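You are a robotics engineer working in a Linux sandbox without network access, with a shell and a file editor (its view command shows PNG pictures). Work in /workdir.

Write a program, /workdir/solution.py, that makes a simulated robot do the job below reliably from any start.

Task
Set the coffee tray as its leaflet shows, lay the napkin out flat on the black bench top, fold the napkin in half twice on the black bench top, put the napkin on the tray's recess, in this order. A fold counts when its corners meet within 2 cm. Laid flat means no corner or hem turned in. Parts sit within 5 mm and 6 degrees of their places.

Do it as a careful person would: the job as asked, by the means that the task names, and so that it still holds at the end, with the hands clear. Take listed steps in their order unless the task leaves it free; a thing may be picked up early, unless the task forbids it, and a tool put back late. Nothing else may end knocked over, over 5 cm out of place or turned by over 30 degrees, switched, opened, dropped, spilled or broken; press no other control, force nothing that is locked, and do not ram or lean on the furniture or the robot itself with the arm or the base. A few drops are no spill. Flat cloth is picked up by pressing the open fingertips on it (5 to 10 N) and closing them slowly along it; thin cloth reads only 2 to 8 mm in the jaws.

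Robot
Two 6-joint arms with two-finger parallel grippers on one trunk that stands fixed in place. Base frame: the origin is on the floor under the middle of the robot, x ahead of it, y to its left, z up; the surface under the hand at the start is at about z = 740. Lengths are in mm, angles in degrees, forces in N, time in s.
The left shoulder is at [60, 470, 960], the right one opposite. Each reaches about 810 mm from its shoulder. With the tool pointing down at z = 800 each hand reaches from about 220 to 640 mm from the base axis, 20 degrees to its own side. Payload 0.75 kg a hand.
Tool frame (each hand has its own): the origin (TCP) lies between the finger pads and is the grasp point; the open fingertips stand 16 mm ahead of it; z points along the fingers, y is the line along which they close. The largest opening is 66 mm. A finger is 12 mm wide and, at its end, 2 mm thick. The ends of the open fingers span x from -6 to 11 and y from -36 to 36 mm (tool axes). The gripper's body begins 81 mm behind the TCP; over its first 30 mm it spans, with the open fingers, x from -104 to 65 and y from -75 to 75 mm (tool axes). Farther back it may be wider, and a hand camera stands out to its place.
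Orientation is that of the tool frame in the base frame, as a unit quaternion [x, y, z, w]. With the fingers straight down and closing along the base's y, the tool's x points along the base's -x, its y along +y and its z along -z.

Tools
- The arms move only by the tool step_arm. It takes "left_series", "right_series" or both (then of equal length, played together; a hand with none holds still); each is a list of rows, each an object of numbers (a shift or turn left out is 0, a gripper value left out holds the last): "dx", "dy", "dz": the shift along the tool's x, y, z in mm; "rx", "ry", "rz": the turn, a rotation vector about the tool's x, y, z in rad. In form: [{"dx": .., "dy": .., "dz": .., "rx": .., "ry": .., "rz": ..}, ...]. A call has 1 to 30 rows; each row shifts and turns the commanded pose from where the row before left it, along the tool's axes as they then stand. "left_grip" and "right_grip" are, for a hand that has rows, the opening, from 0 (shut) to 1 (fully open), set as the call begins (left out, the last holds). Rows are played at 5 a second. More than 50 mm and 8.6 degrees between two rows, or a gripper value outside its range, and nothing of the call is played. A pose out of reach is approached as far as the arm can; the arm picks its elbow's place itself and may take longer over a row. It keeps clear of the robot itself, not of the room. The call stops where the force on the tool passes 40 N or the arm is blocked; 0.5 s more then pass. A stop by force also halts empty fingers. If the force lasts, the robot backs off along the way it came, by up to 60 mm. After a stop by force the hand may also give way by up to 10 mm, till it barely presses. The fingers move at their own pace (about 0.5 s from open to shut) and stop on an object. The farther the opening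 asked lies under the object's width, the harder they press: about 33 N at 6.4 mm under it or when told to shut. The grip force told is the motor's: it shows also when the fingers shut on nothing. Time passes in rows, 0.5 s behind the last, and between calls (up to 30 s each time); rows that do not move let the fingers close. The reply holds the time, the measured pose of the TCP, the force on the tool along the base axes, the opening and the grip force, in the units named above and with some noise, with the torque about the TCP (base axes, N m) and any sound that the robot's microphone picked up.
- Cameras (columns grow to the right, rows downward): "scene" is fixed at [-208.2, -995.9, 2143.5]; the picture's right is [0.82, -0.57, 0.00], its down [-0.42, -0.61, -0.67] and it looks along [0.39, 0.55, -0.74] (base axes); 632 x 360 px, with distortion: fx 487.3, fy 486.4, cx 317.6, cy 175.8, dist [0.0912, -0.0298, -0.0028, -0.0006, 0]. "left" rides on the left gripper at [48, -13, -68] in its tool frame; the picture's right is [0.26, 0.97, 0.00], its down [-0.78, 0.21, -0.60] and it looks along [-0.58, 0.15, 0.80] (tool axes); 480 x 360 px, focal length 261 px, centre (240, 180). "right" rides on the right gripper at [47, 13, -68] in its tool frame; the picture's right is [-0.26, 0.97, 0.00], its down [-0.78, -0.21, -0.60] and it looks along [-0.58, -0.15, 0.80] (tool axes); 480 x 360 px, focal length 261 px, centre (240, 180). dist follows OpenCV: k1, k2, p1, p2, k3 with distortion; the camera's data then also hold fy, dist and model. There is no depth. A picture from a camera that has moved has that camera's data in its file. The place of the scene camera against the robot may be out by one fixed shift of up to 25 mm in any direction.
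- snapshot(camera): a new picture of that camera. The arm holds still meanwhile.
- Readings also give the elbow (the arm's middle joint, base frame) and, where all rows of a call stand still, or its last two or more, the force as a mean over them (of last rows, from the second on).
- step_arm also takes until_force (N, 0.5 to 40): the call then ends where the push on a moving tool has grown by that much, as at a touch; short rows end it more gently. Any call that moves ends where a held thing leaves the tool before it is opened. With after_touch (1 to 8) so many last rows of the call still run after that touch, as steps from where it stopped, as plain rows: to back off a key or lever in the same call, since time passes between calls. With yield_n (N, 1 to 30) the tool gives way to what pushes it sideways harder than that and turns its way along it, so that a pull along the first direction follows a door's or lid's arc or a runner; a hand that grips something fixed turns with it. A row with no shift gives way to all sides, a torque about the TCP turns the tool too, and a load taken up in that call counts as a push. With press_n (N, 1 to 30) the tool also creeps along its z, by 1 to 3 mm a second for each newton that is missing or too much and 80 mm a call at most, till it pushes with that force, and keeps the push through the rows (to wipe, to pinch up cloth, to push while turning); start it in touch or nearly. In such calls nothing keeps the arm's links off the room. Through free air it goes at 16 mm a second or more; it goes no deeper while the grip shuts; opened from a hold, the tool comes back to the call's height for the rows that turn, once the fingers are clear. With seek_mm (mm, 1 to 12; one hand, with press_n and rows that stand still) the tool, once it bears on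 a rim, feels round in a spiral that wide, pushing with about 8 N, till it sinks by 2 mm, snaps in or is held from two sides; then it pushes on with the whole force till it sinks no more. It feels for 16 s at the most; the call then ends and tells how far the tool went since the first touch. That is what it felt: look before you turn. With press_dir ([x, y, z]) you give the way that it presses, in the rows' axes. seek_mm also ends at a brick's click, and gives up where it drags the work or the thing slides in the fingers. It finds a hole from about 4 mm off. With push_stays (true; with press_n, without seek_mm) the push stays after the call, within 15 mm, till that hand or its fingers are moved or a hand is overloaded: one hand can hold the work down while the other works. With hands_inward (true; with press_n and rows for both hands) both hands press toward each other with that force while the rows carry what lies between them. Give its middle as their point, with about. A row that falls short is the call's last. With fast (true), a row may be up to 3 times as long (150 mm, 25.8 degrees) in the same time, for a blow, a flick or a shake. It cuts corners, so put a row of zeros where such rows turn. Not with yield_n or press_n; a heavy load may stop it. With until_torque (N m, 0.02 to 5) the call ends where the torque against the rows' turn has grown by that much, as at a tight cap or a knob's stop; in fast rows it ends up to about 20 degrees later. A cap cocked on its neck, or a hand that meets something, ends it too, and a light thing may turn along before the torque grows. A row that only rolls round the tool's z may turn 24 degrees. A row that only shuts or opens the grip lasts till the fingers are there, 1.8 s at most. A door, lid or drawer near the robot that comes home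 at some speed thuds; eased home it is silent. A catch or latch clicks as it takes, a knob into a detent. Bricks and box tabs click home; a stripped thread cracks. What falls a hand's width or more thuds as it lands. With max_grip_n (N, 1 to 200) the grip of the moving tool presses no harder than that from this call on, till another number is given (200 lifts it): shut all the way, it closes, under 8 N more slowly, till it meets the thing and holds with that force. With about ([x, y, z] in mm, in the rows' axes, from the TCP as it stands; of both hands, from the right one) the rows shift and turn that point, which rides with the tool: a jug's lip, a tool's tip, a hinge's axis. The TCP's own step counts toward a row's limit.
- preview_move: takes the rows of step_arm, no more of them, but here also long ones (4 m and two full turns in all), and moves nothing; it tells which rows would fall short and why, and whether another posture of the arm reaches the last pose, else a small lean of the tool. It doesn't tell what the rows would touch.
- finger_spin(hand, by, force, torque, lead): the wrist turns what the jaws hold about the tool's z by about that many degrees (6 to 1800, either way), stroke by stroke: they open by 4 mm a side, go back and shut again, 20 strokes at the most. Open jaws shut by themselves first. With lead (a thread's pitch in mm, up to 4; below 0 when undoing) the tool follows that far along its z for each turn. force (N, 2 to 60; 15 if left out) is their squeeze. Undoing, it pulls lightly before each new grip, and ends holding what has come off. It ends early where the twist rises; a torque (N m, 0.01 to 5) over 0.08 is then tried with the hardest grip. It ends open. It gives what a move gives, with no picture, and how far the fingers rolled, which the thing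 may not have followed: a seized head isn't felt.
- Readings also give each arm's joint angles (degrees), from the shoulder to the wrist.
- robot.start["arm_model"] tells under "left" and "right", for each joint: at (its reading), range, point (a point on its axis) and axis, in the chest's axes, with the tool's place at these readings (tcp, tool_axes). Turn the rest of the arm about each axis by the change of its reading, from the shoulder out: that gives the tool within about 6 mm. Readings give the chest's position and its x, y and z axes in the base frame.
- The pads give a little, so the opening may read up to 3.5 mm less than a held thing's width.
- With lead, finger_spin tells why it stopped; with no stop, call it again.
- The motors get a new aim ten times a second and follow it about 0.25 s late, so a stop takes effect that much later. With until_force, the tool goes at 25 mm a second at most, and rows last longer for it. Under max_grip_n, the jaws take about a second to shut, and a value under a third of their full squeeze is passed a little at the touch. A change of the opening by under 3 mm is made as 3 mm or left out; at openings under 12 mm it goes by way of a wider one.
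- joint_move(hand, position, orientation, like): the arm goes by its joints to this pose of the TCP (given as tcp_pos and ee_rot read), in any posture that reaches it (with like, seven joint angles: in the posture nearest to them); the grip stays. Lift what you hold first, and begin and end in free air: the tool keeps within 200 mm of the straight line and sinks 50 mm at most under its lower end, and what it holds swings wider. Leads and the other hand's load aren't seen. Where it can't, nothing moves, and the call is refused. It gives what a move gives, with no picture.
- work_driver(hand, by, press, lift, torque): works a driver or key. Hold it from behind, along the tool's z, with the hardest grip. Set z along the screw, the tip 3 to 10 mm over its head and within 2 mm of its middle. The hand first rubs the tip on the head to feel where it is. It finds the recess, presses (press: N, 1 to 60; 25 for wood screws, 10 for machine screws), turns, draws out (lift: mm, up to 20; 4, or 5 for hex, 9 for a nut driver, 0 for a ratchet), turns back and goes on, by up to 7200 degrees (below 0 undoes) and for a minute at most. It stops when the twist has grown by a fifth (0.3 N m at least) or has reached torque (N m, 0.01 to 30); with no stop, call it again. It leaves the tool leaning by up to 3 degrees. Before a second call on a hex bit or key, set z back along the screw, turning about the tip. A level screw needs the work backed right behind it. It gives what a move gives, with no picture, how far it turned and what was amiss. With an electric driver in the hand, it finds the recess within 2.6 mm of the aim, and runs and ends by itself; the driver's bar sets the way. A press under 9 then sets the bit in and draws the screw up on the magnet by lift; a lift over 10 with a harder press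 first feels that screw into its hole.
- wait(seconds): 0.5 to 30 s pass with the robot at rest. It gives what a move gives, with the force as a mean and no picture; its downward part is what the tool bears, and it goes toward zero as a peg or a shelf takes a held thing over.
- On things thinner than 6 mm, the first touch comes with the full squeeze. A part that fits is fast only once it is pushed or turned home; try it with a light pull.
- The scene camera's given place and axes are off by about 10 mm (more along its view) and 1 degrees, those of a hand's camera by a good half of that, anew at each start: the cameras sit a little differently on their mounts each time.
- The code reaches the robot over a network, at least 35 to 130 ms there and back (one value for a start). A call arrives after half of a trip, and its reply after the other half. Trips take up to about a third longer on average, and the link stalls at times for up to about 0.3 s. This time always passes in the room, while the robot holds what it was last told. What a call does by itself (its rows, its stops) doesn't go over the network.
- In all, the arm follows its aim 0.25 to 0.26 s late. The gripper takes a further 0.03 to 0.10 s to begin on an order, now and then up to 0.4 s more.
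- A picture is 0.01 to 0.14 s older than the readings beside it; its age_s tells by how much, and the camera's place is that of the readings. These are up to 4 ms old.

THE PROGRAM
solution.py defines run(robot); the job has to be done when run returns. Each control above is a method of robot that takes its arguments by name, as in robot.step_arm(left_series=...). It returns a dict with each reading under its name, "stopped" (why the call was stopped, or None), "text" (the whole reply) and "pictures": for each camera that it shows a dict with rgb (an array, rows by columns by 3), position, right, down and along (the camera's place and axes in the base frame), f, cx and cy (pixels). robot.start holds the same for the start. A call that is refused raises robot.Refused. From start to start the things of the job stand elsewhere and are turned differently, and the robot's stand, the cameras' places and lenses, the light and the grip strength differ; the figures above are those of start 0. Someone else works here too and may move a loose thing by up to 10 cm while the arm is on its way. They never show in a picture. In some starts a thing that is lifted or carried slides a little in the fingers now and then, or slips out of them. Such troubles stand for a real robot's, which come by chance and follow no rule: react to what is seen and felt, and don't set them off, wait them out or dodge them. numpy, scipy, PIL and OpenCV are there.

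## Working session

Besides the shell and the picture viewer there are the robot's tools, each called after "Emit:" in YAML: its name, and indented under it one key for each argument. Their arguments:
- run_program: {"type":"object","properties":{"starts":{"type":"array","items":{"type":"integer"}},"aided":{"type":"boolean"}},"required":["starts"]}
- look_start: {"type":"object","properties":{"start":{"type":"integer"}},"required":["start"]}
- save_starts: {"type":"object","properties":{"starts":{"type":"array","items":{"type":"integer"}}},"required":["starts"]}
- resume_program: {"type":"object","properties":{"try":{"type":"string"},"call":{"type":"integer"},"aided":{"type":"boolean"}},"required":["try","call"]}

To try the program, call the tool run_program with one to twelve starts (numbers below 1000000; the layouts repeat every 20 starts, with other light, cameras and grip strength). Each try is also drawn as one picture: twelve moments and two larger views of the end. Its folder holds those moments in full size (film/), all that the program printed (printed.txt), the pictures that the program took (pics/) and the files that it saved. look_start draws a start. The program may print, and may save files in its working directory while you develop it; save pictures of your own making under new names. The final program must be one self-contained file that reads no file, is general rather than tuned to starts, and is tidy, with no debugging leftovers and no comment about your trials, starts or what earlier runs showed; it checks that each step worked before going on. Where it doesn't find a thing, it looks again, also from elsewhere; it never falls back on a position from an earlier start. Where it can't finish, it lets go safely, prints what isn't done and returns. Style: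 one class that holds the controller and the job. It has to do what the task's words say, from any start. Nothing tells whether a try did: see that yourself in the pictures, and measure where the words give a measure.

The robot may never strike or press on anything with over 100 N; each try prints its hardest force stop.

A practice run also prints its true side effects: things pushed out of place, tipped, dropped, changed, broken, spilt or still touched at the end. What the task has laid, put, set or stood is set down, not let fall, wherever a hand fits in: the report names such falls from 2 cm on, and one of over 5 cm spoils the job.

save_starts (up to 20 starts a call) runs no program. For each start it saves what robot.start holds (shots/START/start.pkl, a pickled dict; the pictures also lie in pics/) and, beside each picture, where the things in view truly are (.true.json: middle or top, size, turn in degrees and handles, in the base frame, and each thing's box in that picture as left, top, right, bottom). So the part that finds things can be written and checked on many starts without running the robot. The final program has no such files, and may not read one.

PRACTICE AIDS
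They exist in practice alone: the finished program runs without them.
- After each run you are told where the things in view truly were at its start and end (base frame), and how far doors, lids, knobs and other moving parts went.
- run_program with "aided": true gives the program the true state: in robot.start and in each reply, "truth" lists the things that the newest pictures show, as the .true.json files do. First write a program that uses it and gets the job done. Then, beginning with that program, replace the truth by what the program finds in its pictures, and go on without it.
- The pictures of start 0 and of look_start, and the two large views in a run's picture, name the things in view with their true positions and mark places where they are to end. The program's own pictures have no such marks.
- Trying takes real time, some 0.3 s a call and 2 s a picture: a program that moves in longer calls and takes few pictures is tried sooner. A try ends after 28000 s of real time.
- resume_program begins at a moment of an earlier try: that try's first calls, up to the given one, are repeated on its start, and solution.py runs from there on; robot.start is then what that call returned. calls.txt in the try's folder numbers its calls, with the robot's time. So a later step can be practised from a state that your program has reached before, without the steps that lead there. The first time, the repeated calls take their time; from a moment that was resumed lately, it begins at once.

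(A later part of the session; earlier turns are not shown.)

```bash
cd /workdir && cat src/20_camera.py src/40_room.py src/50_napkin.py src/60_cloth.py src/65_spread.py src/80_dev.py
```

```text
    # ---------------------------------------------------------------- pictures

    @staticmethod
    def given_pose(picture):
        axes = np.stack([picture["right"], picture["down"], picture["along"]], 1)
        return np.array(picture["position"], float), Rotation.from_matrix(axes).as_matrix()

    def make_view(self, camera, picture):
        eye, axes = self.given_pose(picture)
        rgb = cv2.GaussianBlur(np.asarray(picture["rgb"], np.float32), (0, 0), 0.7)
        view = Record(camera=camera, rgb=rgb, eye=eye, axes=axes, dist=picture.get("dist"),
                      focal=np.array([picture["f"], picture.get("fy", picture["f"])]),
                      centre=np.array([picture["cx"], picture["cy"]]) - 0.5,
                      free=np.ones(rgb.shape[:2], np.float32))
        if camera in SIDE:
            tool = axes @ self.mount[camera][1].T
            view.q, view.gap = self.inverse(camera, eye - tool @ self.mount[camera][0], tool), self.gap[camera]
            self.place_view(view)
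        return view

    def snap(self, camera):
        return self.make_view(camera, self.robot.snapshot(camera=camera)["pictures"][camera])

    def camera_pose(self, hand, q, errors):
        position, axes = self.true_pose(hand, q, errors)
        eye, eye_axes = self.camera_on_tool(hand, errors)
        return position + axes @ eye, axes @ eye_axes

    def place_view(self, view):
        """Brings a hand camera's pose, and the mask of what its fingers leave free, up to the calibration."""
        view.tool = self.true_pose(view.camera, view.q)
        view.eye, view.axes = self.camera_pose(view.camera, view.q, self.estimate[ERRORS[view.camera]])
        view.free = np.ones(view.rgb.shape[:2], np.float32)
        for piece in self.finger_pieces(view.gap):
            self.blank(view, view.free, view.tool[0] + piece @ view.tool[1].T)

    @staticmethod
    def project(view, points, pose=None):
        """Pixels of points; those behind the camera land far outside the picture."""
        eye, axes = pose or (view.eye, view.axes)
        local = (points - eye) @ axes
        xy = local[..., :2] / np.maximum(local[..., 2:], 1e-3)
        if view.dist is not None:
            k1, k2, p1, p2, k3 = view.dist
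            x, y = xy[..., 0], xy[..., 1]
            r2 = np.minimum(x * x + y * y, 1.0)
            radial = 1 + r2 * (k1 + r2 * (k2 + r2 * k3))
            xy = np.stack([x * radial + 2 * p1 * x * y + p2 * (r2 + 2 * x * x),
                           y * radial + 2 * p2 * x * y + p1 * (r2 + 2 * y * y)], -1)
        return xy * view.focal + view.centre

    def blank(self, view, mask, points, grow=3):
        """Clears the convex outline of these points in a mask."""
        points = points[(points - view.eye) @ view.axes[:, 2] > 4]
        if len(points) > 2:
            hull = cv2.convexHull(np.clip(self.project(view, points), -5000, 5000).round().astype(np.int32))
            cv2.fillConvexPoly(mask, hull, 0)
            if grow:
                cv2.polylines(mask, [hull], True, 0, 2 * grow)

    def from_above(self, view, image, grid, outside=0.0):
        """An image resampled at a grid of points in the room."""
        return sample(image, self.project(view, grid), outside)

    @staticmethod
    def level_grid(low, high, z, pitch):
        """Points of a level rectangle; the first index runs along x, the second along y."""
        x, y = np.meshgrid(np.arange(low[0], high[0], pitch), np.arange(low[1], high[1], pitch), indexing="ij")
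        return np.stack([x, y, np.full(x.shape, z)], -1)

    def across(self, view, points, tangents, outward, pose):
        """Pixels of points on an edge, and the edge's outward normals in the picture."""
        pixels = self.project(view, points, pose)
        along = unit(self.project(view, points + 0.1 * tangents, pose) - pixels)
        normals = along[:, ::-1] * [-1, 1]
        side = np.sum((self.project(view, points + 0.1 * outward, pose) - pixels) * normals, 1)
        return pixels, normals * np.where(side < 0, -1, 1)[:, None]

    @staticmethod
    def profiles(image, free, pixels, normals, reach):
        """Slopes of an image per pixel along lines across an edge, the offsets, and where they are seen."""
        offsets = np.arange(-np.ceil(reach) - 1, np.ceil(reach) + 1.1, 0.5)
        lines = pixels[:, None] + offsets[:, None] * normals[:, None]
        return np.gradient(sample(image, lines), 0.5, axis=1), offsets, sample(free, lines) > 0.99

    @staticmethod
    def peaks(response, offsets, seen, least):
        """Offset of the strongest response on each line, and whether it is a clear one."""
        response = np.where(ndimage.minimum_filter1d(seen, 3, axis=1, mode="constant"), response, -np.inf)
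        best = np.clip(response.argmax(1), 1, len(offsets) - 2)
        a, b, c = (np.maximum(response[np.arange(len(best)), best + k], -1e3) for k in (-1, 0, 1))
        found = (b > least) & (a > -1e3) & (c > -1e3) & seen[:, len(offsets) // 2]
        return offsets[best] + 0.5 * np.clip(0.5 * (a - c) / np.minimum(a - 2 * b + c, -1e-6), -0.5, 0.5), found

    def aim(self, hand, target, distance, axes):
        """Tool position at which the hand's camera looks at a target from this distance."""
        eye, eye_axes = self.camera_on_tool(hand)
        return target - axes @ (eye + distance * eye_axes[:, 2])

    def look_down(self, hand, target, distance, heading=None):
        """Takes a picture of a place from as steeply above it as the arm allows, with a heading near the given one."""
        outward = bearing(target - self.shoulder(hand))
        aside = 0.0 if heading is None else wrap(heading - outward)
        for share, tilt in itertools.product((1.0, 0.7, 0.4, 0.0), range(-24, 45, 4)):
            axes = tool_axes(outward + share * aside, tilt)
            position = self.aim(hand, target, distance, axes)
            position[2] = max(position[2], BENCH_Z + 125)
            if self.reaches(hand, position, axes, 5) and self.clearance(position, axes, OPENING) > 25:
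                self.swing_to(hand, position, axes, gap=OPENING, rest=3)
                self.heading[hand] = outward + share * aside
                return self.snap(hand)
        return self.look_down(hand, target + 0.1 * at_height([400.0, 0.0] - target[:2], 0), distance + 15, heading)

    # ---------------------------------------------------------------- keeping clear

    @staticmethod
    def skin(corners, pitch):
        """Points on the faces of a six-sided piece, given by its corners in the order of `box_corners`."""
        cube = corners.reshape(2, 2, 2, 3)
        counts = [int(length(np.diff(cube, axis=k)).max() / pitch) + 2 for k in range(3)]
        shares = np.stack(np.meshgrid(*[np.linspace(0, 1, n) for n in counts], indexing="ij"), -1).reshape(-1, 3)
        shares = shares[np.any((shares == 0) | (shares == 1), 1)]
        a, b, c = (np.stack([1 - share, share], 1) for share in shares.T)
        return np.einsum("ni,nj,nk,ijkl->nl", a, b, c, cube)

    def gripper_skin(self, gap):
        """Points on the gripper's surface in the tool frame: those of the fingers, and those of the body."""
        key = round(gap)
        if key not in self.skins:
            self.skins[key] = (np.vstack([self.skin(piece, 7.0) for piece in self.finger_pieces(key)]),
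                               np.vstack([self.skin(box_corners(*box), 14.0) for box in BODY_BOXES]))
        return self.skins[key]

    def room_around(self, points, spared=(), tray=True):
        """Least distance of these points from the fixtures, the tray and all parts but the spared ones."""
        if not self.estimate[TRAY_POSE].any():
            return np.inf
        u, v, z = self.to_tray(points, self.bench).T
        room = min((WALL_U - u).min(), np.maximum(v - CLUTTER_V, z - CLUTTER_Z).min(),
                   *(np.maximum(0.89 * (foot - u) + 0.45 * (z - BENCH_Z), side * (end - v)).min() for foot, end, side in LEAFLETS))
        if tray:
            local = self.to_tray(points)
            rim = np.where(local[:, 0] > PLATE_U + 3, PLATE_Z, RIM_Z)
            room = min(room, np.maximum((np.abs(local[:, :2]) - TRAY_HALF).max(1), z - rim).min())
        for name, part in self.parts.items():
            if name not in spared:
                room = min(room, self.distance_to(self.posts(part), points))
        return room

    def clearance(self, position, axes, gap, spared=(), over_tray=False):
        """Room around the gripper; its fingers may come near the spared parts, the bench and, if so told, the tray."""
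        fingers, body = (position + points @ axes.T for points in self.gripper_skin(gap))
        return min(self.room_around(fingers, spared, not over_tray), self.room_around(body), body[:, 2].min() - BENCH_Z)

    @staticmethod
    def posts(part):
        """Upright cylinders that hold a part, each as x, y, radius and top."""
        spec = PARTS[part.name]
        posts = [[*part.foot[:2], spec.radius, part.foot[2] + spec.height]]
        if spec.lug and part.yaw is None:
            posts[0][2] = sum(spec.lug)
        elif spec.lug:
            posts.append([*(part.foot + spec.lug[0] * direction(part.yaw))[:2], spec.lug[1], posts[0][3]])
        return np.array(posts)

    @staticmethod
    def distance_to(posts, points):
        return min(np.maximum(np.hypot(points[:, 0] - x, points[:, 1] - y) - radius, points[:, 2] - top).min()
                   for x, y, radius, top in posts)

    def part_hull(self, part):
        """Points around a part."""
        ring = direction(np.arange(0, 360, 30))
        return np.vstack([[x, y, z] + 1.04 * radius * ring for x, y, radius, top in self.posts(part)
                          for z in (part.foot[2], top)])

    # ---------------------------------------------------------------- seeing the napkin

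    def on_bench(self, u, v, height=0.0):
        """A point over the bench, counted from the near right corner of its free part."""
        return self.on_tray([BENCH_FREE[0, 0] + u, BENCH_FREE[0, 1] + v, BENCH_Z + height], self.bench)

    def napkin_view(self, view):
        """Takes the other hand and all that stands on the tray out of a picture's mask."""
        view.free = self.tray_free(view)
        other = next(name for name in SIDE if name != view.camera)
        position, axes = self.pose(other)
        for piece in self.finger_pieces(self.gap[other]) + [box_corners(*box) for box in BODY_BOXES]:
            self.blank(view, view.free, position + piece @ axes.T)
        return view

    def napkin_outline(self, views, reach_over=90.0, pitch=1.0):
        """Where the napkin covers the bench: its outline, running anticlockwise, and which of it is in sight."""
        grid = self.on_tray(self.level_grid(BENCH_FREE[0] - [40, reach_over], BENCH_FREE[1] + [0, 40], BENCH_Z + 1, pitch), self.bench)
        orange = np.full(grid.shape[:2], np.inf)
        self.mosaic = np.zeros(grid.shape) #DEV
        for view in views:
            beside = np.ones_like(view.free)
            self.blank(view, beside, self.on_tray(box_corners([*-TRAY_HALF, BENCH_Z], [*TRAY_HALF, RIM_Z])))
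            seen, beside = (self.from_above(view, mask, grid) > 0.99 for mask in (view.free, beside))
            tint = self.from_above(view, np.log((view.rgb[..., 0] + 8) / (view.rgb[..., 1] + 8)), grid)
            if (seen & beside).any():
                bench = np.clip(np.percentile(tint[seen & beside], 15) + 0.02, -0.15, 0.1) + 0.28 * ~beside
                self.mosaic = np.where((seen & (tint - bench < orange + 0.1))[..., None], self.from_above(view, view.rgb, grid), self.mosaic) #DEV
                orange = np.where(seen, np.minimum(orange, tint - bench), orange)
        seen = np.isfinite(orange)
        cloth = ndimage.binary_opening(seen & (orange > 0.22), iterations=1)
        contours = cv2.findContours(cloth.astype(np.uint8), cv2.RETR_EXTERNAL, cv2.CHAIN_APPROX_NONE)[0]
        contour = max(contours, key=cv2.contourArea, default=None)
        self.picture = np.dstack([cloth, seen, np.clip(np.where(seen, orange, 0), 0, 1)]) * 255.0, grid #DEV
        if contour is None or cv2.contourArea(contour) * pitch ** 2 < 300:
            return None
        columns, rows = contour[:, 0].T
        points = ndimage.gaussian_filter1d(grid[rows, columns], 1.5, axis=0, mode="wrap")
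        sighted = ndimage.binary_erosion(seen, iterations=3)[rows, columns]
        run = np.r_[0.0, np.cumsum(length(np.roll(points, -1, 0) - points))]
        even = np.arange(0, run[-1], 1.0)
        points = np.stack([np.interp(even, run[:-1], column) for column in points.T], 1)
        sighted = np.interp(even, run[:-1], sighted) > 0.99
        area = np.cross(points, np.roll(points, -1, 0))[:, 2].sum() / 2
        order = slice(None, None, 1 if area > 0 else -1)
        return Record(points=points[order], sighted=sighted[order], area=abs(area))

    @staticmethod
    def napkin_corners(outline, reach=45):
        """The outline's corners, each with its tip, angle, inward direction and the straight runs beside it."""
        points, count = outline.points, len(outline.points)
        before, after = (unit(np.roll(points, k, 0) - points) for k in (20, -20))
        bend = np.degrees(np.arctan2(np.cross(after, before)[:, 2], np.sum(before * after, 1))) % 360
        corners = []
        for index in np.flatnonzero((bend == ndimage.minimum_filter1d(bend, 31, mode="wrap")) & (bend < 140)):
            if not outline.sighted[(index + np.arange(-25, 26)) % count].all():
                continue
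            sides, runs = [], []
            for way in (1, -1):
                side = points[(index + way * np.arange(5, min(300, count // 2))) % count]
                near = side[:reach - 5]
                along = np.linalg.svd(near - near.mean(0), full_matrices=False)[2][0]
                along *= np.sign(along @ (near[-1] - near[0]))
                astray = length(np.cross(side - near.mean(0), along)) > 4.0 + 0.07 * np.arange(len(side))
                sides.append((near.mean(0), along))
                runs.append(5 + int(astray.argmax() if astray.any() else len(side)))
            (a, along_a), (b, along_b) = sides
            angle = np.degrees(np.arccos(np.clip(along_a @ along_b, -1, 1)))
            meet = a + along_a * np.cross(b - a, along_b)[2] / max(np.cross(along_a, along_b)[2], 0.1)
            tip = meet if length(meet - points[index]) < 6 else points[index]
            corners.append(Record(tip=at_height(tip, BENCH_Z), angle=angle, inward=unit(along_a + along_b), runs=runs,
                                  sides=(along_a, along_b), blunt=length(meet - points[index]), index=index))
        return corners

    # ---------------------------------------------------------------- handling cloth

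    def tip(self, hand):
        position, axes = self.pose(hand)
        return position + axes @ TIP

    def leaning(self, hand, tip, heading):
        """Tool pose with the fingertips at or near `tip`, leaning no more than the arm's reach asks for."""
< truncated lines 259-277 >
...np.concatenate([k + np.arange(1, n + 1) / n for k, n in enumerate(np.ceil(counts + 1e-6))])
        paths = {}
        for hand, m in marks.items():
            samples = np.stack([np.interp(times, np.arange(len(m)), column) for column in m.T], 1)
            first = self.pose(hand)[1]
            rest = spin_vector(self.leaning(hand, m[0, :3], m[0, 3])[1].T @ first)
            paths[hand] = []
            for t, row in zip(times, samples):
                position, axes = self.leaning(hand, row[:3], row[3])
                tip, axes = position + axes @ TIP, axes @ spin(rest * max(0.0, 1 - t))
                paths[hand].append(self.joints_for(hand, tip - axes @ TIP, axes))
            self.heading[hand] = m[-1, 3]
        return self.follow(paths, **options)

    def lead(self, ways, step=20.0, **options):
        """Leads one hand or both in step through waypoints, each given as (fingertips' place, tool orientation)."""
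        paths, now = {hand: [] for hand in ways}, {hand: (self.tip(hand), self.pose(hand)[1]) for hand in ways}
        for marks in zip(*ways.values()):
            moves = {hand: (tip - now[hand][0], spin_vector(axes @ now[hand][1].T)) for hand, (tip, axes) in zip(ways, marks)}
            count = int(max(max(length(shift) / step, length(rotation) / 5) for shift, rotation in moves.values())) + 1
            for (hand, (shift, rotation)), k in itertools.product(moves.items(), np.arange(1, count + 1) / count):
                axes = spin(k * rotation) @ now[hand][1]
                paths[hand].append(self.joints_for(hand, now[hand][0] + k * shift - axes @ TIP, axes))
            now = dict(zip(ways, marks))
        return self.follow(paths, **options)

    def pinch_pose(self, hand, point, heading):
        """Heading and tool orientation, with level jaws, that reach a point on the bench; near the given heading."""
        outward = bearing(point - self.shoulder(hand))
        best = None
        for change in range(-90, 91, 6):
            way = outward + wrap(heading + change - outward)
            for tilt in sorted(range(-45, 46, 3), key=abs):
                axes = tool_axes(way, tilt)
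                if all(self.reaches(hand, point + [0, 0, z] - axes @ TIP, axes, 3) for z in (0, 30)):
                    cost = abs(tilt) + 0.5 * abs(change)
                    if (best is None or cost < best[0]) and self.clearance(point - axes @ TIP, axes, 46) > 5:
                        best = cost, way, axes
                    break
        return best and best[1:]

    def hover(self, hand, point, axes, gap, height=12.0):
        """Brings the fingertips down to just over a point on the bench."""
        at = point - axes @ TIP
        if length((self.tip(hand) - point)[:2]) > 60 or length(spin_vector(self.pose(hand)[1].T @ axes)) > 25:
            self.swing_to(hand, at + 50 * UP - 30 * axes[:, 2], axes, gap=gap)
        self.line_to(hand, at + (height + 14) * UP, axes, gap=gap)
        self.line_to(hand, at + (height + 1) * UP, axes, step=8, rest=2)
        self.settle(hand, at + height * UP, axes, TIP, within=(2.0, max(1.0, height / 3), 1.0), tries=4)

    def touch_down(self, hand, point, axes, gap, force):
        """Presses the fingertips on a point of the cloth."""
        self.hover(hand, point, axes, gap)
        self.line_to(hand, point + 3 * UP - axes @ TIP, axes, step=5)
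        return self.bear_down(hand, force, point[2] + 2)

    def slide(self, hand, shift, force=0.0, step=10.0, **options):
        """Moves the fingertips level by `shift`, bearing down with the given force."""
        start = self.pose(hand)
        path = self.straight(hand, start, (start[0] + shift, start[1]), step)
        return self.follow({hand: [q + self.give(hand, q, -force * UP) for q in path]}, **options)

    def pinch(self, hand, point, heading, gap=36.0, press=6.0):
        """Presses the open fingertips on the cloth and closes them slowly; tells whether they hold it.

        The pleat that they raise runs along `heading`.
        """
        pose = self.pinch_pose(hand, point, heading)
        if pose is None:
            return False
        self.heading[hand], axes = pose
        self.touch_down(hand, point, axes, gap, press)
        say = lambda tag: self.log(tag, hand, self.gap[hand], self.tip(hand) - point, self.reply[hand + "_ft_force"], round(heading), round(self.heading[hand]), round(np.degrees(np.arccos(-axes[2, 2])))) #DEV
        say("press") #DEV
        self.set_gap(hand, 0, max_grip_n=7)
        self.set_gap(hand, 0, max_grip_n=200)
        say("firm") #DEV
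        return self.holds_cloth(hand)

    def holds_cloth(self, hand):
        return 0.7 < self.gap[hand] < 15

    def let_go(self, hand, gap=36.0):
        """Opens the fingers and draws them off the cloth."""
        self.set_gap(hand, gap)
        position, axes = self.pose(hand)
        self.line_to(hand, position + [0, 0, 50] - 30 * axes[:, 2])

    # ---------------------------------------------------------------- spreading the napkin

    def survey_napkin(self):
        """The napkin's outline, seen from high above by the left hand."""
        views = [self.napkin_view(self.look_down("left", self.on_bench(215, 190), 470, way)) for way in (-50, 25)]
        return self.napkin_outline(views)

    @staticmethod
    def corner_flaw(corner):
        """How unlike a true corner of the napkin a corner of its outline is."""
        return abs(corner.angle - 88) + 3 * corner.blunt + 0.5 * max(0, 60 - min(corner.runs))

    def corners_seen(self, hand, place, distance=260):
        """Looks at a place and gives the corners of the napkin's outline in that picture."""
        target = place - 0.1 * distance * unit(at_height(place - self.shoulder(hand), 0))
        outline = self.napkin_outline([self.napkin_view(self.look_down(hand, target, distance))])
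        corners = self.napkin_corners(outline) if outline else []
        self.draw("near", outline, corners, [place]) #DEV
        return corners

    @staticmethod
    def hold_point(corner, beside=0.0, deeper=0.0):
        """Where both fingers land on the cloth at a corner, or that far beside it along its longer hem."""
        depth = np.clip(23 / np.tan(np.radians(corner.angle / 2)), 24, 42) + deeper
        return corner.tip + depth * corner.inward + beside * corner.sides[int(corner.runs[1] > corner.runs[0] - 20)]

    def take_corner(self, hand, place, within=30.0, beside=0.0):
        """Looks for the napkin's corner at a place and pinches it."""
        for attempt in range(3):
            corners = [c for c in self.corners_seen(hand, place, 260 + 50 * attempt) if length(c.tip - place) < within]
            if corners:
                corner = min(corners, key=lambda c: length(c.tip - place))
                place, point = corner.tip, self.hold_point(corner, beside, 4.0 * attempt)
                if self.pinch(hand, point, bearing(corner.inward), 36 + 4 * attempt, 6 + attempt):
                    return True
                self.let_go(hand)
        return False

    def trail_out(self):
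        """Lays the napkin, hanging from the left hand, so that the right one can take its lowest corner."""
        far = length((self.on_bench(0, 0) - self.shoulder("right"))[:2])
        wanted = self.on_bench(40, np.clip(690 - far, 50, 90))
        foot, end = self.on_bench(45, 115), self.on_bench(340, 280, 12)
        for _ in range(4):
            along = unit(at_height(end - foot, 0))
            way = bearing(along) - 180
            stroke = [foot - 80 * along + 385 * UP, foot + 15 * along + 330 * UP, foot + 345 * along + 12 * UP]
            start = self.tip("left")
            rise = [(start + 60 * UP, self.heading["left"]), (at_height(0.5 * (start + stroke[0]), stroke[0][2]), way)]
            self.carry({"left": rise + [(point, way) for point in stroke]})
            self.tell("kite") #DEV
            if not self.holds_cloth("left"):
                return None
            corners = self.corners_seen("right", foot + 30 * along, 360)
            corner = max(corners, key=lambda c: length(c.tip - self.tip("left")) - 0.3 * c.angle, default=None)
            if corner is None or length(corner.tip - self.tip("left")) < 240:
                foot = foot + 40 * direction(60.0)
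                continue
            if self.pinch_pose("right", self.hold_point(corner), bearing(corner.inward)):
                return corner
            self.park("right")
            foot = foot + wanted - corner.tip
        return None

    def stretch(self, middle, way, spacing):
        """Draws the hands apart until the cloth between them is taut; gives their distance then."""
        for spacing in np.arange(spacing, 400.0, 20.0):
            self.carry({hand: [(middle - side * spacing / 2 * direction(way), way + 90 * side - 90)]
                        for hand, side in SIDE.items()})
            apart = length(self.tip("left") - self.tip("right"))
            self.log("stretch", spacing, round(apart), self.gap) #DEV
            if apart < spacing - 12:
                break
        return apart - 8

    def lay_doubled(self):
        """Lays the napkin, stretched between the hands, so that the corner next to the right hand's shows."""
        left, right = self.tip("left"), self.tip("right")
        self.carry({hand: [(self.tip(hand) + 80 * UP, self.heading[hand])] for hand in SIDE})
        spacing = self.stretch(self.on_bench(130, 190, 280), 75.0, length(left - right) - 10)
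        places = ((self.on_bench(-25, 55, 262), 88.0), (self.on_bench(35, 50, 205), 80.0), (self.on_bench(165, 42, 14), 55.0))
        self.carry({"right": [(point, way) for point, way in places],
                    "left": [(point + spacing * direction(way), way - 180) for point, way in places]})
        self.tell("half") #DEV

    def spread_once(self, corner):
        """Works from any hold to two neighbouring corners, and lays the napkin down by these."""
        if not self.take_corner("left", corner.tip, beside=60):
            return
        corner = self.trail_out()
        if corner is None or not self.take_corner("right", corner.tip):
            return
        self.lay_doubled()
        self.let_go("left")
        if not self.holds_cloth("right"):
            return
        outline, held = self.survey_napkin(), at_height(self.tip("right"), BENCH_Z)
        corners = self.napkin_corners(outline) if outline else []
        self.draw("half", outline, corners); self.mark("half") #DEV
        corners = [c for c in corners if abs(length(c.tip - held) - 265) < 50 and self.corner_flaw(c) < 50]
        if corners and self.take_corner("left", max(corners, key=lambda c: bearing(c.tip - held)).tip):
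            self.mark("two") #DEV
            self.lay_flat()

    def lay_flat(self, spacing=240.0):
        """Lays the napkin, held by two neighbouring corners, toward the robot."""
        left, right = self.tip("left"), self.tip("right")
        line, across = unit(at_height(left - right, 0)), direction(90.0)
        stroke = [self.on_bench(u, 175, z) for u, z in ((355, 292), (290, 255), (25, 4))]
        middle = at_height(0.5 * (left + right), stroke[0][2] + 30)
        ways = {}
        for hand, side in SIDE.items():
            ways[hand] = [(middle - side * spacing / 2 * line, self.heading[hand])]
            ways[hand] += [(point - side * spacing / 2 * across, 45.0 * side) for point in stroke]
        self.carry({hand: way[:2] for hand, way in ways.items()})
        self.tell("hang"); self.log(self.tip("left"), self.tip("right")); self.peek("hang") #DEV
        self.carry({hand: way[2:] for hand, way in ways.items()})
        self.log("laid", self.gap, self.tip("left"), self.tip("right")) #DEV
        self.mark("laid") #DEV
        for hand in SIDE:
            self.bear_down(hand, 3.0, BENCH_Z + 2)
            self.let_go(hand)
    def log(self, *a): #DEV
        print("%6.1f #%d" % (self.reply.get("time_s", 0), getattr(self.robot, "n", 0)), *a, file=open("log.txt", "a")) #DEV
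    def peek(self, tag, camera="scene"): #DEV
        r = self.robot.snapshot(camera=camera) #DEV
        cv2.imwrite("peek_%03d_%s.png" % (self.robot.n, tag), np.asarray(r["pictures"][camera]["rgb"])[..., ::-1]) #DEV
        for t in r.get("truth") or []: #DEV
            if t["name"] == "napkin": self.log("TRUTH", tag, np.array(t["own_corners"]).astype(int).tolist(), t["lies_open"], t["top_z"]) #DEV
    def mark(self, tag, **extra): #DEV
        save(self, self.robot, tag, **extra) #DEV
    def draw(self, tag, outline, corners=(), marks=()): #DEV
        im, grid = self.picture #DEV
        im = np.where(im[..., 1:2] > 0, self.mosaic[..., ::-1] * 1.3, 0).clip(0, 255).astype(np.uint8).copy() #DEV
        px = lambda p: tuple(int(round(v)) for v in (self.to_tray(p) - self.to_tray(grid[0, 0]))[1::-1]) #DEV
        for p, s in zip(outline.points[::3], outline.sighted[::3]) if outline else (): cv2.circle(im, px(p), 0, (0, 255, 0) if s else (255, 0, 255)) #DEV
        for k in corners: #DEV
            cv2.line(im, px(k.tip), px(k.tip + 22 * k.inward), (255, 255, 0)) #DEV
            cv2.putText(im, "%d %d/%d" % (k.angle, *k.runs), px(k.tip), 0, 0.45, (255, 255, 255)) #DEV
        for p in marks: cv2.circle(im, px(p), 3, (255, 0, 0), -1) #DEV
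        cv2.imwrite("map_%03d_%s.png" % (self.robot.n, tag), im) #DEV
    def truth(self, name="napkin"): #DEV
        return next((t for t in self.reply.get("truth") or [] if name in t["name"]), None) #DEV
    def tell(self, tag, origin=(0, 0, 0)): #DEV
        t = self.truth() #DEV
        if t: self.log("TRUTH", tag, (np.array(t["own_corners"]) - origin).astype(int).tolist(), t["lies_open"], t["top_z"]) #DEV
    def true_part(self, name): #DEV
        LONG = dict(glass='small water glass', dish='brass candle dish', pumpkin='mini pumpkin', pot='red sugar pot', jug='little cream jug', saucer='little saucer', cup='green coffee cup', lid='wooden sugar lid', candle='night light candle') #DEV
        t, tray = self.truth(LONG[name]), self.truth("oak coffee tray") #DEV
        if tray: self.true_tray = tray #DEV
        if not t or not hasattr(self, "true_tray"): return None #DEV
        yaw = t["yaw"] + {"jug": 180, "pumpkin": 90}.get(name, 0) #DEV
        c = np.array([*t["centre"][:2], t["foot_top_z"][0]]) - (8.5 * direction(yaw) if name == "cup" else 0) #DEV
        ty = wrap(self.true_tray["yaw"], 90) #DEV
        return self.on_tray(self.to_tray(c, [*self.true_tray["centre"][:2], ty])), yaw - ty + self.estimate[36], t["tilt"] #DEV
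    def miss_of(self, part): #DEV
        t = self.true_part(part.name) #DEV
        return t and "%s y%s t%d" % ((t[0] - part.foot).round(1), "" if part.yaw is None else round(wrap(t[1] - part.yaw, PARTS[part.name].period)), t[2]) #DEV
    def check_parts(self): #DEV
        for n, p in self.parts.items(): #DEV
            t = self.true_part(n) #DEV
            if t and (length(t[0] - p.foot) > 4.5 or t[2] > 3): self.log("!! OFF", n, self.miss_of(p)) #DEV
```

```bash
cd /workdir && cat exp/common.py exp/flat0.py exp/r2.py exp/r3.py; cat dev/last.sh dev/build.py dev/dry.py; sed -n 150,236p src/30_tray.py
```

```text
class X:
    def __init__(s,J,robot): s.J=J; s.robot=robot; s.ty=round((J.estimate[35]+72)/100)*100-72
    def W(s,p):
        "truth -> calibrated world"
        return s.J.on_tray(np.array(p,float)-[460,s.ty,0])
    def C(s):
        C=s.W(s.J.truth()['own_corners']); C[:,2]=740; return C
    def look(s,tag):
        J=s.J; o=J.survey_napkin(); K=J.napkin_corners(o); J.draw(tag,o,K); J.tell(tag); J.log('area',round(o.area/290**2,3)); return o
    def spread(s,a,way,roll=0,force=4,h='left'):
        J=s.J; d=direction(way); hd,R=J.pinch_pose(h,a+30*d,way+90 if abs(wrap(way+90-bearing(a-J.shoulder(h))))<90 else way-90); J.heading[h]=hd
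        R=spin(roll*np.cross(d,UP))@R
        J.touch_down(h,a,R,4,force); t0=J.tip(h); f0=J.reply[h+'_ft_force']
        J.slide(h,30*d,force,gap=66,rest=2); J.log('spread',hd,t0-a,f0,J.tip(h)-a-30*d,J.reply[h+'_ft_force'])
        J.line_to(h,J.pose(h)[0]+[0,0,50]); J.tell('spread')
    def iron(s,a,way,run,z=3,h='left',gap=0):
        J=s.J; d=direction(way); hd,R=J.pinch_pose(h,a+run*d,way+90 if abs(wrap(way+90-bearing(a-J.shoulder(h))))<90 else way-90); J.heading[h]=hd
        J.hover(h,a,R,gap,z); t0=J.tip(h); J.slide(h,run*d); J.log('iron',hd,t0-a,J.tip(h)-a-run*d,J.reply[h+'_ft_force'])
        J.line_to(h,J.pose(h)[0]+[0,0,50]); J.tell('iron')
    def fold(s,holds,way,landing,trail,half=145,pitch=30,gap=40,press=7):
        J=s.J
        for h,p in holds.items():
            ok=J.pinch(h,p,way if abs(wrap(way-bearing(p-J.shoulder(h))))<90 else way+180,gap,press)
        tips={h:J.tip(h) for h in holds}; R0={h:J.pose(h)[1] for h in holds}; m=at_height(np.mean(list(tips.values()),0),740); t=direction(trail)
        P=lambda c,z,pi:{h:(at_height(c+tips[h]-m,740+z),spin(pi*np.cross(t,UP))@R0[h]) for h in holds}
        st=[P(m,half+20,0),P(landing+t*(half+45),half+10,0)]
        J.lead({h:[w[h] for w in st] for h in holds},15); J.tell('hang'); J.peek('hang'); J.log(J.gap)
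        st=[P(landing+t*(half+10),half-25,pitch/3),P(landing+t*30,10,pitch),P(landing,5,pitch)]
        J.lead({h:[w[h] for w in st] for h in holds},15,rest=2); J.tell('laid')
        for h in holds:
            J.set_gap(h,14); p,R=J.pose(h); J.line_to(h,p-30*R[:,2]+5*UP,step=10); J.line_to(h,p-40*R[:,2]+70*UP)
        J.park('right')
    def anchor(s,h,p,force=10,gap=0):
        J=s.J; hd,R=J.pinch_pose(h,p,bearing(p-J.shoulder(h))); J.heading[h]=hd; J.touch_down(h,p,R,gap,force)
    def wipe(s,a,b,force=4,gap=44,h='left',auto=False,turn_=0):
        J=s.J; way=bearing(b-a)+turn_; way=way if abs(wrap(way-bearing(a-J.shoulder(h))))<90 else way-180
        P=[J.pinch_pose(h,p,way) for p in (a,b)]; hd,R=max([p for p in P if p],key=lambda p:p[1][2,2]); J.heading[h]=hd
        J.touch_down(h,a,R,gap,force); 
        if auto:
            J.slide(h,at_height(b-a,0),0,step=14,press_n=force,press_dir=(-R[2]).tolist()); J.command[h]=J.reading[h]; J.adrift.add(h)
        else: J.slide(h,at_height(b-a,0),force,step=14)
        J.log('wipe',round(hd),J.tip(h)-b,J.reply[h+'_ft_force'],'anchor',J.tip('right'))
        J.line_to(h,J.pose(h)[0]+[0,0,50]); J.tell('wipe')
def run(robot):
    robot=Rec(robot); J=CoffeeTrayJob(robot)
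    J.locate_tray()
    for h in SIDE: J.calibrate_arm(h); J.park(h)
    J.mark('cal')
    o=J.survey_napkin(); K=J.napkin_corners(o); J.draw('start',o,K); J.tell('start')
    J.spread_once(max([k for k in K if k.angle<118],key=lambda k:k.tip[1]))
    for h in SIDE:
        if J.gap[h]<20: J.let_go(h)
    J.park('right')
    o=J.survey_napkin(); K=J.napkin_corners(o); J.draw('end',o,K); J.tell('end'); J.mark('flat')
exec(open('/workdir/exp/common.py').read())
def run(robot):
    robot=Rec(robot); J,e=restore(CoffeeTrayJob,robot,'037_start0','d',193); x=X(J,robot)
    x.look('a'); C=x.C(); a=(C[1]+C[2])/2-[4,0,0]; b=(C[0]+C[3])/2-[4,0,0]; d=unit(b-a)
    x.fold({'right':a+25*d,'left':b-30*d},bearing(d),J.on_bench(40,175),0)
    x.look('f1'); J.mark('f1'); C=x.C(); m=C.mean(0); d=unit(C[0]+C[3]-C[1]-C[2]); n=np.cross(d,UP)
    J.peek('c','left'); J.look_down('left',m,230,-30); J.peek('c','left')
    x.fold({'left':m-70*n},bearing(n),J.on_bench(110,300),-90)
    x.look('f2'); J.mark('f2'); J.look_down('left',x.C().mean(0),230,-30); J.peek('c','left')
exec(open('/workdir/exp/common.py').read())
def run(robot):
    robot=Rec(robot); J,e=restore(CoffeeTrayJob,robot,'024_start0','flat',95); x=X(J,robot)
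    x.look('a'); C=x.C(); A=C[2]+50*direction(45); J.park('left')
    x.anchor('right',A)
    for rnd in range(2):
        for ang in (45,58,32,72,18,88,2) if rnd==0 else (50,64,38,80,25,10):
            d=direction(ang); run=min(270/max(d[0],1e-3),275/max(d[1],1e-3))
            x.wipe(A+120*d,A+run*d,4,auto=rnd==1,gap=44 if rnd==0 else 0,turn_=0 if rnd==0 else 90)
        x.look('w')
    J.line_to('right',J.pose('right')[0]+[0,0,70]); J.park('right'); x.look('e'); J.mark('e')
#!/bin/bash
# last.sh [cols] [scale] [glob] : log and maps of the newest run
d=$(ls -d /workdir/runs/* | tail -1); echo $d; grep -v "calibrate" $d/log.txt | sed 's/  */ /g; s/\[ /[/g; s/, /,/g' | cut -c1-${W:-170}; python3 /workdir/dev/mont.py ${1:-4} ${2:-0.7} $d/${3:-map_*}
"""build.py [experiment.py] : concatenates src into solution.py; with an experiment, appends it and records calls; 'final' strips #DEV lines"""
import sys,glob
src=''.join(open(f).read() for f in sorted(glob.glob('/workdir/src/*.py')))
arg=sys.argv[1] if len(sys.argv)>1 else None
open('/workdir/dev/job.py','w').write(src)
if arg=='final':
    open('/workdir/solution.py','w').write(''.join(l for l in src.splitlines(True) if '#DEV' not in l))
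elif arg:
    pre="\nimport sys, time, pickle; sys.path.insert(0,'/workdir/dev')\nfrom lib import Rec, save, restore\nnp.set_printoptions(precision=2,suppress=True,linewidth=200)\n"
    open('/workdir/solution.py','w').write(src+pre+open(arg).read())
# undefined names / methods
import ast,builtins,re
code=open('/workdir/solution.py').read()
if "common.py" in code: code+='\n'+open('/workdir/exp/common.py').read()
tree=ast.parse(code); known=set(dir(builtins))
for n in ast.walk(tree):
    if isinstance(n,(ast.FunctionDef,ast.ClassDef)): known.add(n.name)
    elif isinstance(n,ast.alias): known.add((n.asname or n.name).split('.')[0])
glob_=set(known)|{n.id for st in tree.body if not isinstance(st,(ast.FunctionDef,ast.ClassDef)) for n in ast.walk(st) if isinstance(n,ast.Name)}
def check(fn):
    loc={n.id for n in ast.walk(fn) if isinstance(n,ast.Name) and isinstance(n.ctx,ast.Store)}|{n.arg for n in ast.walk(fn) if isinstance(n,ast.arg)}|{n.name for n in ast.walk(fn) if isinstance(n,ast.ExceptHandler)}
    for n in ast.walk(fn):
        if isinstance(n,ast.Name) and n.id not in loc|glob_: print('UNDEFINED',n.id,'in',fn.name)
for st in tree.body:
    if isinstance(st,ast.FunctionDef): check(st)
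    if isinstance(st,ast.ClassDef):
        for f in st.body:
            if isinstance(f,ast.FunctionDef): check(f)
attrs={n.attr for n in ast.walk(tree) if isinstance(n,ast.Attribute) and isinstance(n.ctx,ast.Store)}|known
for n in ast.walk(tree):
    if isinstance(n,ast.Attribute) and isinstance(n.value,ast.Name) and n.value.id in('self','J') and n.attr not in attrs and not n.attr.startswith('__'): print('NO ATTRIBUTE',n.attr,n.lineno)
"""dry.py RUN CALL : runs solution.py against a crude stand-in (ideal arms, napkin drawn as a still quad) to catch coding errors"""
import sys,os,runpy,numpy as np,cv2,time; sys.path.insert(0,'/workdir/dev')
from lib import load,Rot
import job
L=load(f'/workdir/runs/{sys.argv[1]}/log.pkl'); N=int(sys.argv[2])
calls=[r for n,k,r in L if n!='note']; first=int(sys.argv[3]) if len(sys.argv)>3 else 0
calls=calls[:N-first+1]
class Dry:
    class Refused(Exception): pass
    def __init__(s):
        s.state=dict(next(r for r in calls[::-1] if 'left_tcp_pos' in r)); s.state.pop('pictures',None); s.start={**calls[0],**s.state}
        s.truth=next((r['truth'] for r in calls[::-1] if any(t['name']=='napkin' for t in r.get('truth') or [])),[])
        s.mount=job.CoffeeTrayJob(type('F',(),{'start':load('/workdir/runs/035_start2/log.pkl')[0][2]})).mount; s.n=0; s.rows=0
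    def rep(s,**k): s.n+=1; return {**s.state,'stopped':None,'truth':s.truth,**k}
    def pose(s,h): return np.array(s.state[h+'_tcp_pos'],float),Rot.from_quat(s.state[h+'_ee_rot']).as_matrix()
    def step_arm(s,**kw):
        for h in ('left','right'):
            p,R=s.pose(h)
            for r in kw.get(h+'_series',[]):
                d=np.array([r.get(k,0) for k in('dx','dy','dz')]); w=[r.get(k,0) for k in('rx','ry','rz')]
                assert np.linalg.norm(d)<50.01*(3 if kw.get('fast') else 1) and np.isfinite(d).all(); p=p+R@d; R=R@Rot.from_rotvec(w).as_matrix(); s.rows+=1
            s.state[h+'_tcp_pos']=p; s.state[h+'_ee_rot']=Rot.from_matrix(R).as_quat(); s.state[h+'_ft_force']=[0,0,float(np.clip(748-(p+16*R[:,2])[2],0,20))*3]; s.state.pop(h+'_mean force',None)
            if h+'_grip' in kw: s.state[h+'_finger_gap']=max(2,66*kw[h+'_grip'])
        return s.rep()
    def joint_move(s,hand,position,orientation,like=None): s.state[hand+'_tcp_pos']=position; s.state[hand+'_ee_rot']=orientation; return s.rep()
    def wait(s,**k): return s.rep()
    def snapshot(s,camera):
        h='left' if camera=='scene' else camera
        p,R=s.pose(h); e=p+R@s.mount[h][0]; A=R@s.mount[h][1]; im=np.full((360,480,3),70,np.uint8)
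        for t in s.truth:
            if t['name']=='napkin':
                c=np.array(t['own_corners'],float); c[:,2]=741; l=(c-e)@A; l[:,2]=np.maximum(l[:,2],5); cv2.fillPoly(im,[(l[:,:2]/l[:,2:]*261+[240,180]).astype(np.int32)],(220,110,50))
        s.n+=1; return dict(stopped=None,truth=s.truth,pictures={camera:dict(rgb=im,position=e,right=A[:,0],down=A[:,1],along=A[:,2],f=261,cx=240,cy=180)})
os.makedirs('/tmp/dry',exist_ok=True); os.chdir('/tmp/dry'); os.system('rm -f /tmp/dry/*'); r=Dry(); t=time.time()
runpy.run_path('/workdir/solution.py')['run'](r); print('dry ok: calls',r.n,'rows',r.rows,'cpu',round(time.time()-t))
                    pull[np.r_[tray, tray - 3]] -= tie.T @ tie @ state[np.r_[tray, tray - 3]]
            state += np.linalg.solve(matrix, pull)
        for sighting, tray in zip(self.sightings, state[34:].reshape(-1, 3)):
            sighting.tray = tray
        self.estimate = np.r_[state[:34], state[-3:]]
        self.covariance = np.linalg.inv(matrix)[:34, :34] #DEV

    def calibrate(self, view, drift=0.1, search=False):
        """Refines the arm's errors and the tray's pose from one picture; tells whether the tray was seen in it.

        `drift` is how far the tray may have been nudged since the last picture; with `search` it may be anywhere.
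        """
        tray = self.find_tray([view]) if search else self.estimate[TRAY_POSE]
        sighting = None if tray is None else self.sight_tray(view, tray, 18.0 if search else 6.0)
        if sighting is None:
            return False
        sighting.drift = drift
        self.sightings.append(sighting)
        self.adjust()
        if length(self.sighting_miss(sighting, self.estimate[np.r_[ERRORS[view.camera], TRAY_POSE]])) > 8:
            sighting.drift = 100.0
            self.adjust()
        self.place_view(view)
        for name in self.done:
            self.parts[name] = self.place_of(name)
        return True

    @staticmethod
    def finger_pieces(gap):
        """Corners of convex pieces that make up the fingers."""
        return [np.array([(x, side * (gap / 2 + y), z) for z, *spans in FINGER_SECTIONS[k:k + 2]
                          for x in spans[:2] for y in spans[2:]]) for side in (-1, 1) for k in (0, 1)]

    def survey_poses(self, hand, count=7):
        """Poses, as unlike each other as can be, from which the hand's camera sees most of the tray."""
        target = self.on_tray([30.0, 0.0, PLATE_Z])
        outward = bearing(target - self.shoulder(hand))
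        view = self.make_view(hand, self.robot.start["pictures"][hand])
        marks = self.on_tray(self.tray_edges(np.zeros(3))[0])
        poses, joints = [], []
        for swing, tilt, roll, distance, back in itertools.product(
                (0, -35, 35), (0, -15, 15, 30, 45), (0, -90, 90, 160), (310, 240), (0, 70, 140)):
            axes = tool_axes(outward + swing, tilt) @ turn("z", SIDE[hand] * roll)
            position = self.aim(hand, target - back * direction(outward), distance, axes)
            if position[2] > 890 and self.reaches(hand, position, axes, 4):
                eye, eye_axes = self.camera_on_tool(hand)
                pixels = self.project(view, marks, (position + axes @ eye, axes @ eye_axes))
                if sample(view.free, pixels).mean() > 0.45 and length(position - target) < 400:
                    poses.append((position, axes))
                    joints.append(self.joints_for(hand, position, axes) / [20, 15, 25, 50, 25, 70])
        apart = length(np.array(joints)[:, None] - joints)
        chosen = [0]
        while len(chosen) < min(count, len(poses)):
            chosen.append(int(apart[chosen].min(0).argmax()))
        order = [chosen.pop(0)]
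        while chosen:
            order.append(chosen.pop(int(apart[order[-1], chosen].argmin())))
        return [poses[k] for k in order]

    def locate_tray(self):
        """Finds the tray and calibrates both arms on it."""
        views = [self.make_view(hand, self.robot.start["pictures"][hand]) for hand in SIDE]
        for hand in SIDE:
            self.synchronise(hand)
            self.park(hand)
        pose = self.find_tray(views + [self.snap("scene")])
        for hand in SIDE:
            if pose is None:
                self.swing_to(hand, [330.0, -200.0 * SIDE[hand], 1060.0], tool_axes(35.0 * SIDE[hand]), gap=OPENING)
                views.append(self.snap(hand))
                self.park(hand)
                pose = self.find_tray(views)
        if pose is None:
            raise self.Trouble("the tray was not found")
        self.estimate[TRAY_POSE] = pose
        self.calibrate(self.look_down("right", self.on_tray([0.0, 0.0, PLATE_Z]), 400), search=True)
        self.park("right")

    def calibrate_arm(self, hand):
        good = 0
        for position, axes in self.survey_poses(hand):
            self.swing_to(hand, position, axes, gap=OPENING, rest=3)
            view = self.snap(hand)
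            good += self.calibrate(view, search=True)
            self.log("calibrate", hand, view.q.round(), getattr(view, "fit", None), self.estimate[TRAY_POSE], [round(s.miss) for s in self.sightings]) #DEV
        if good < 4:
            raise self.Trouble("the %s arm could not be calibrated on the tray" % hand)
```

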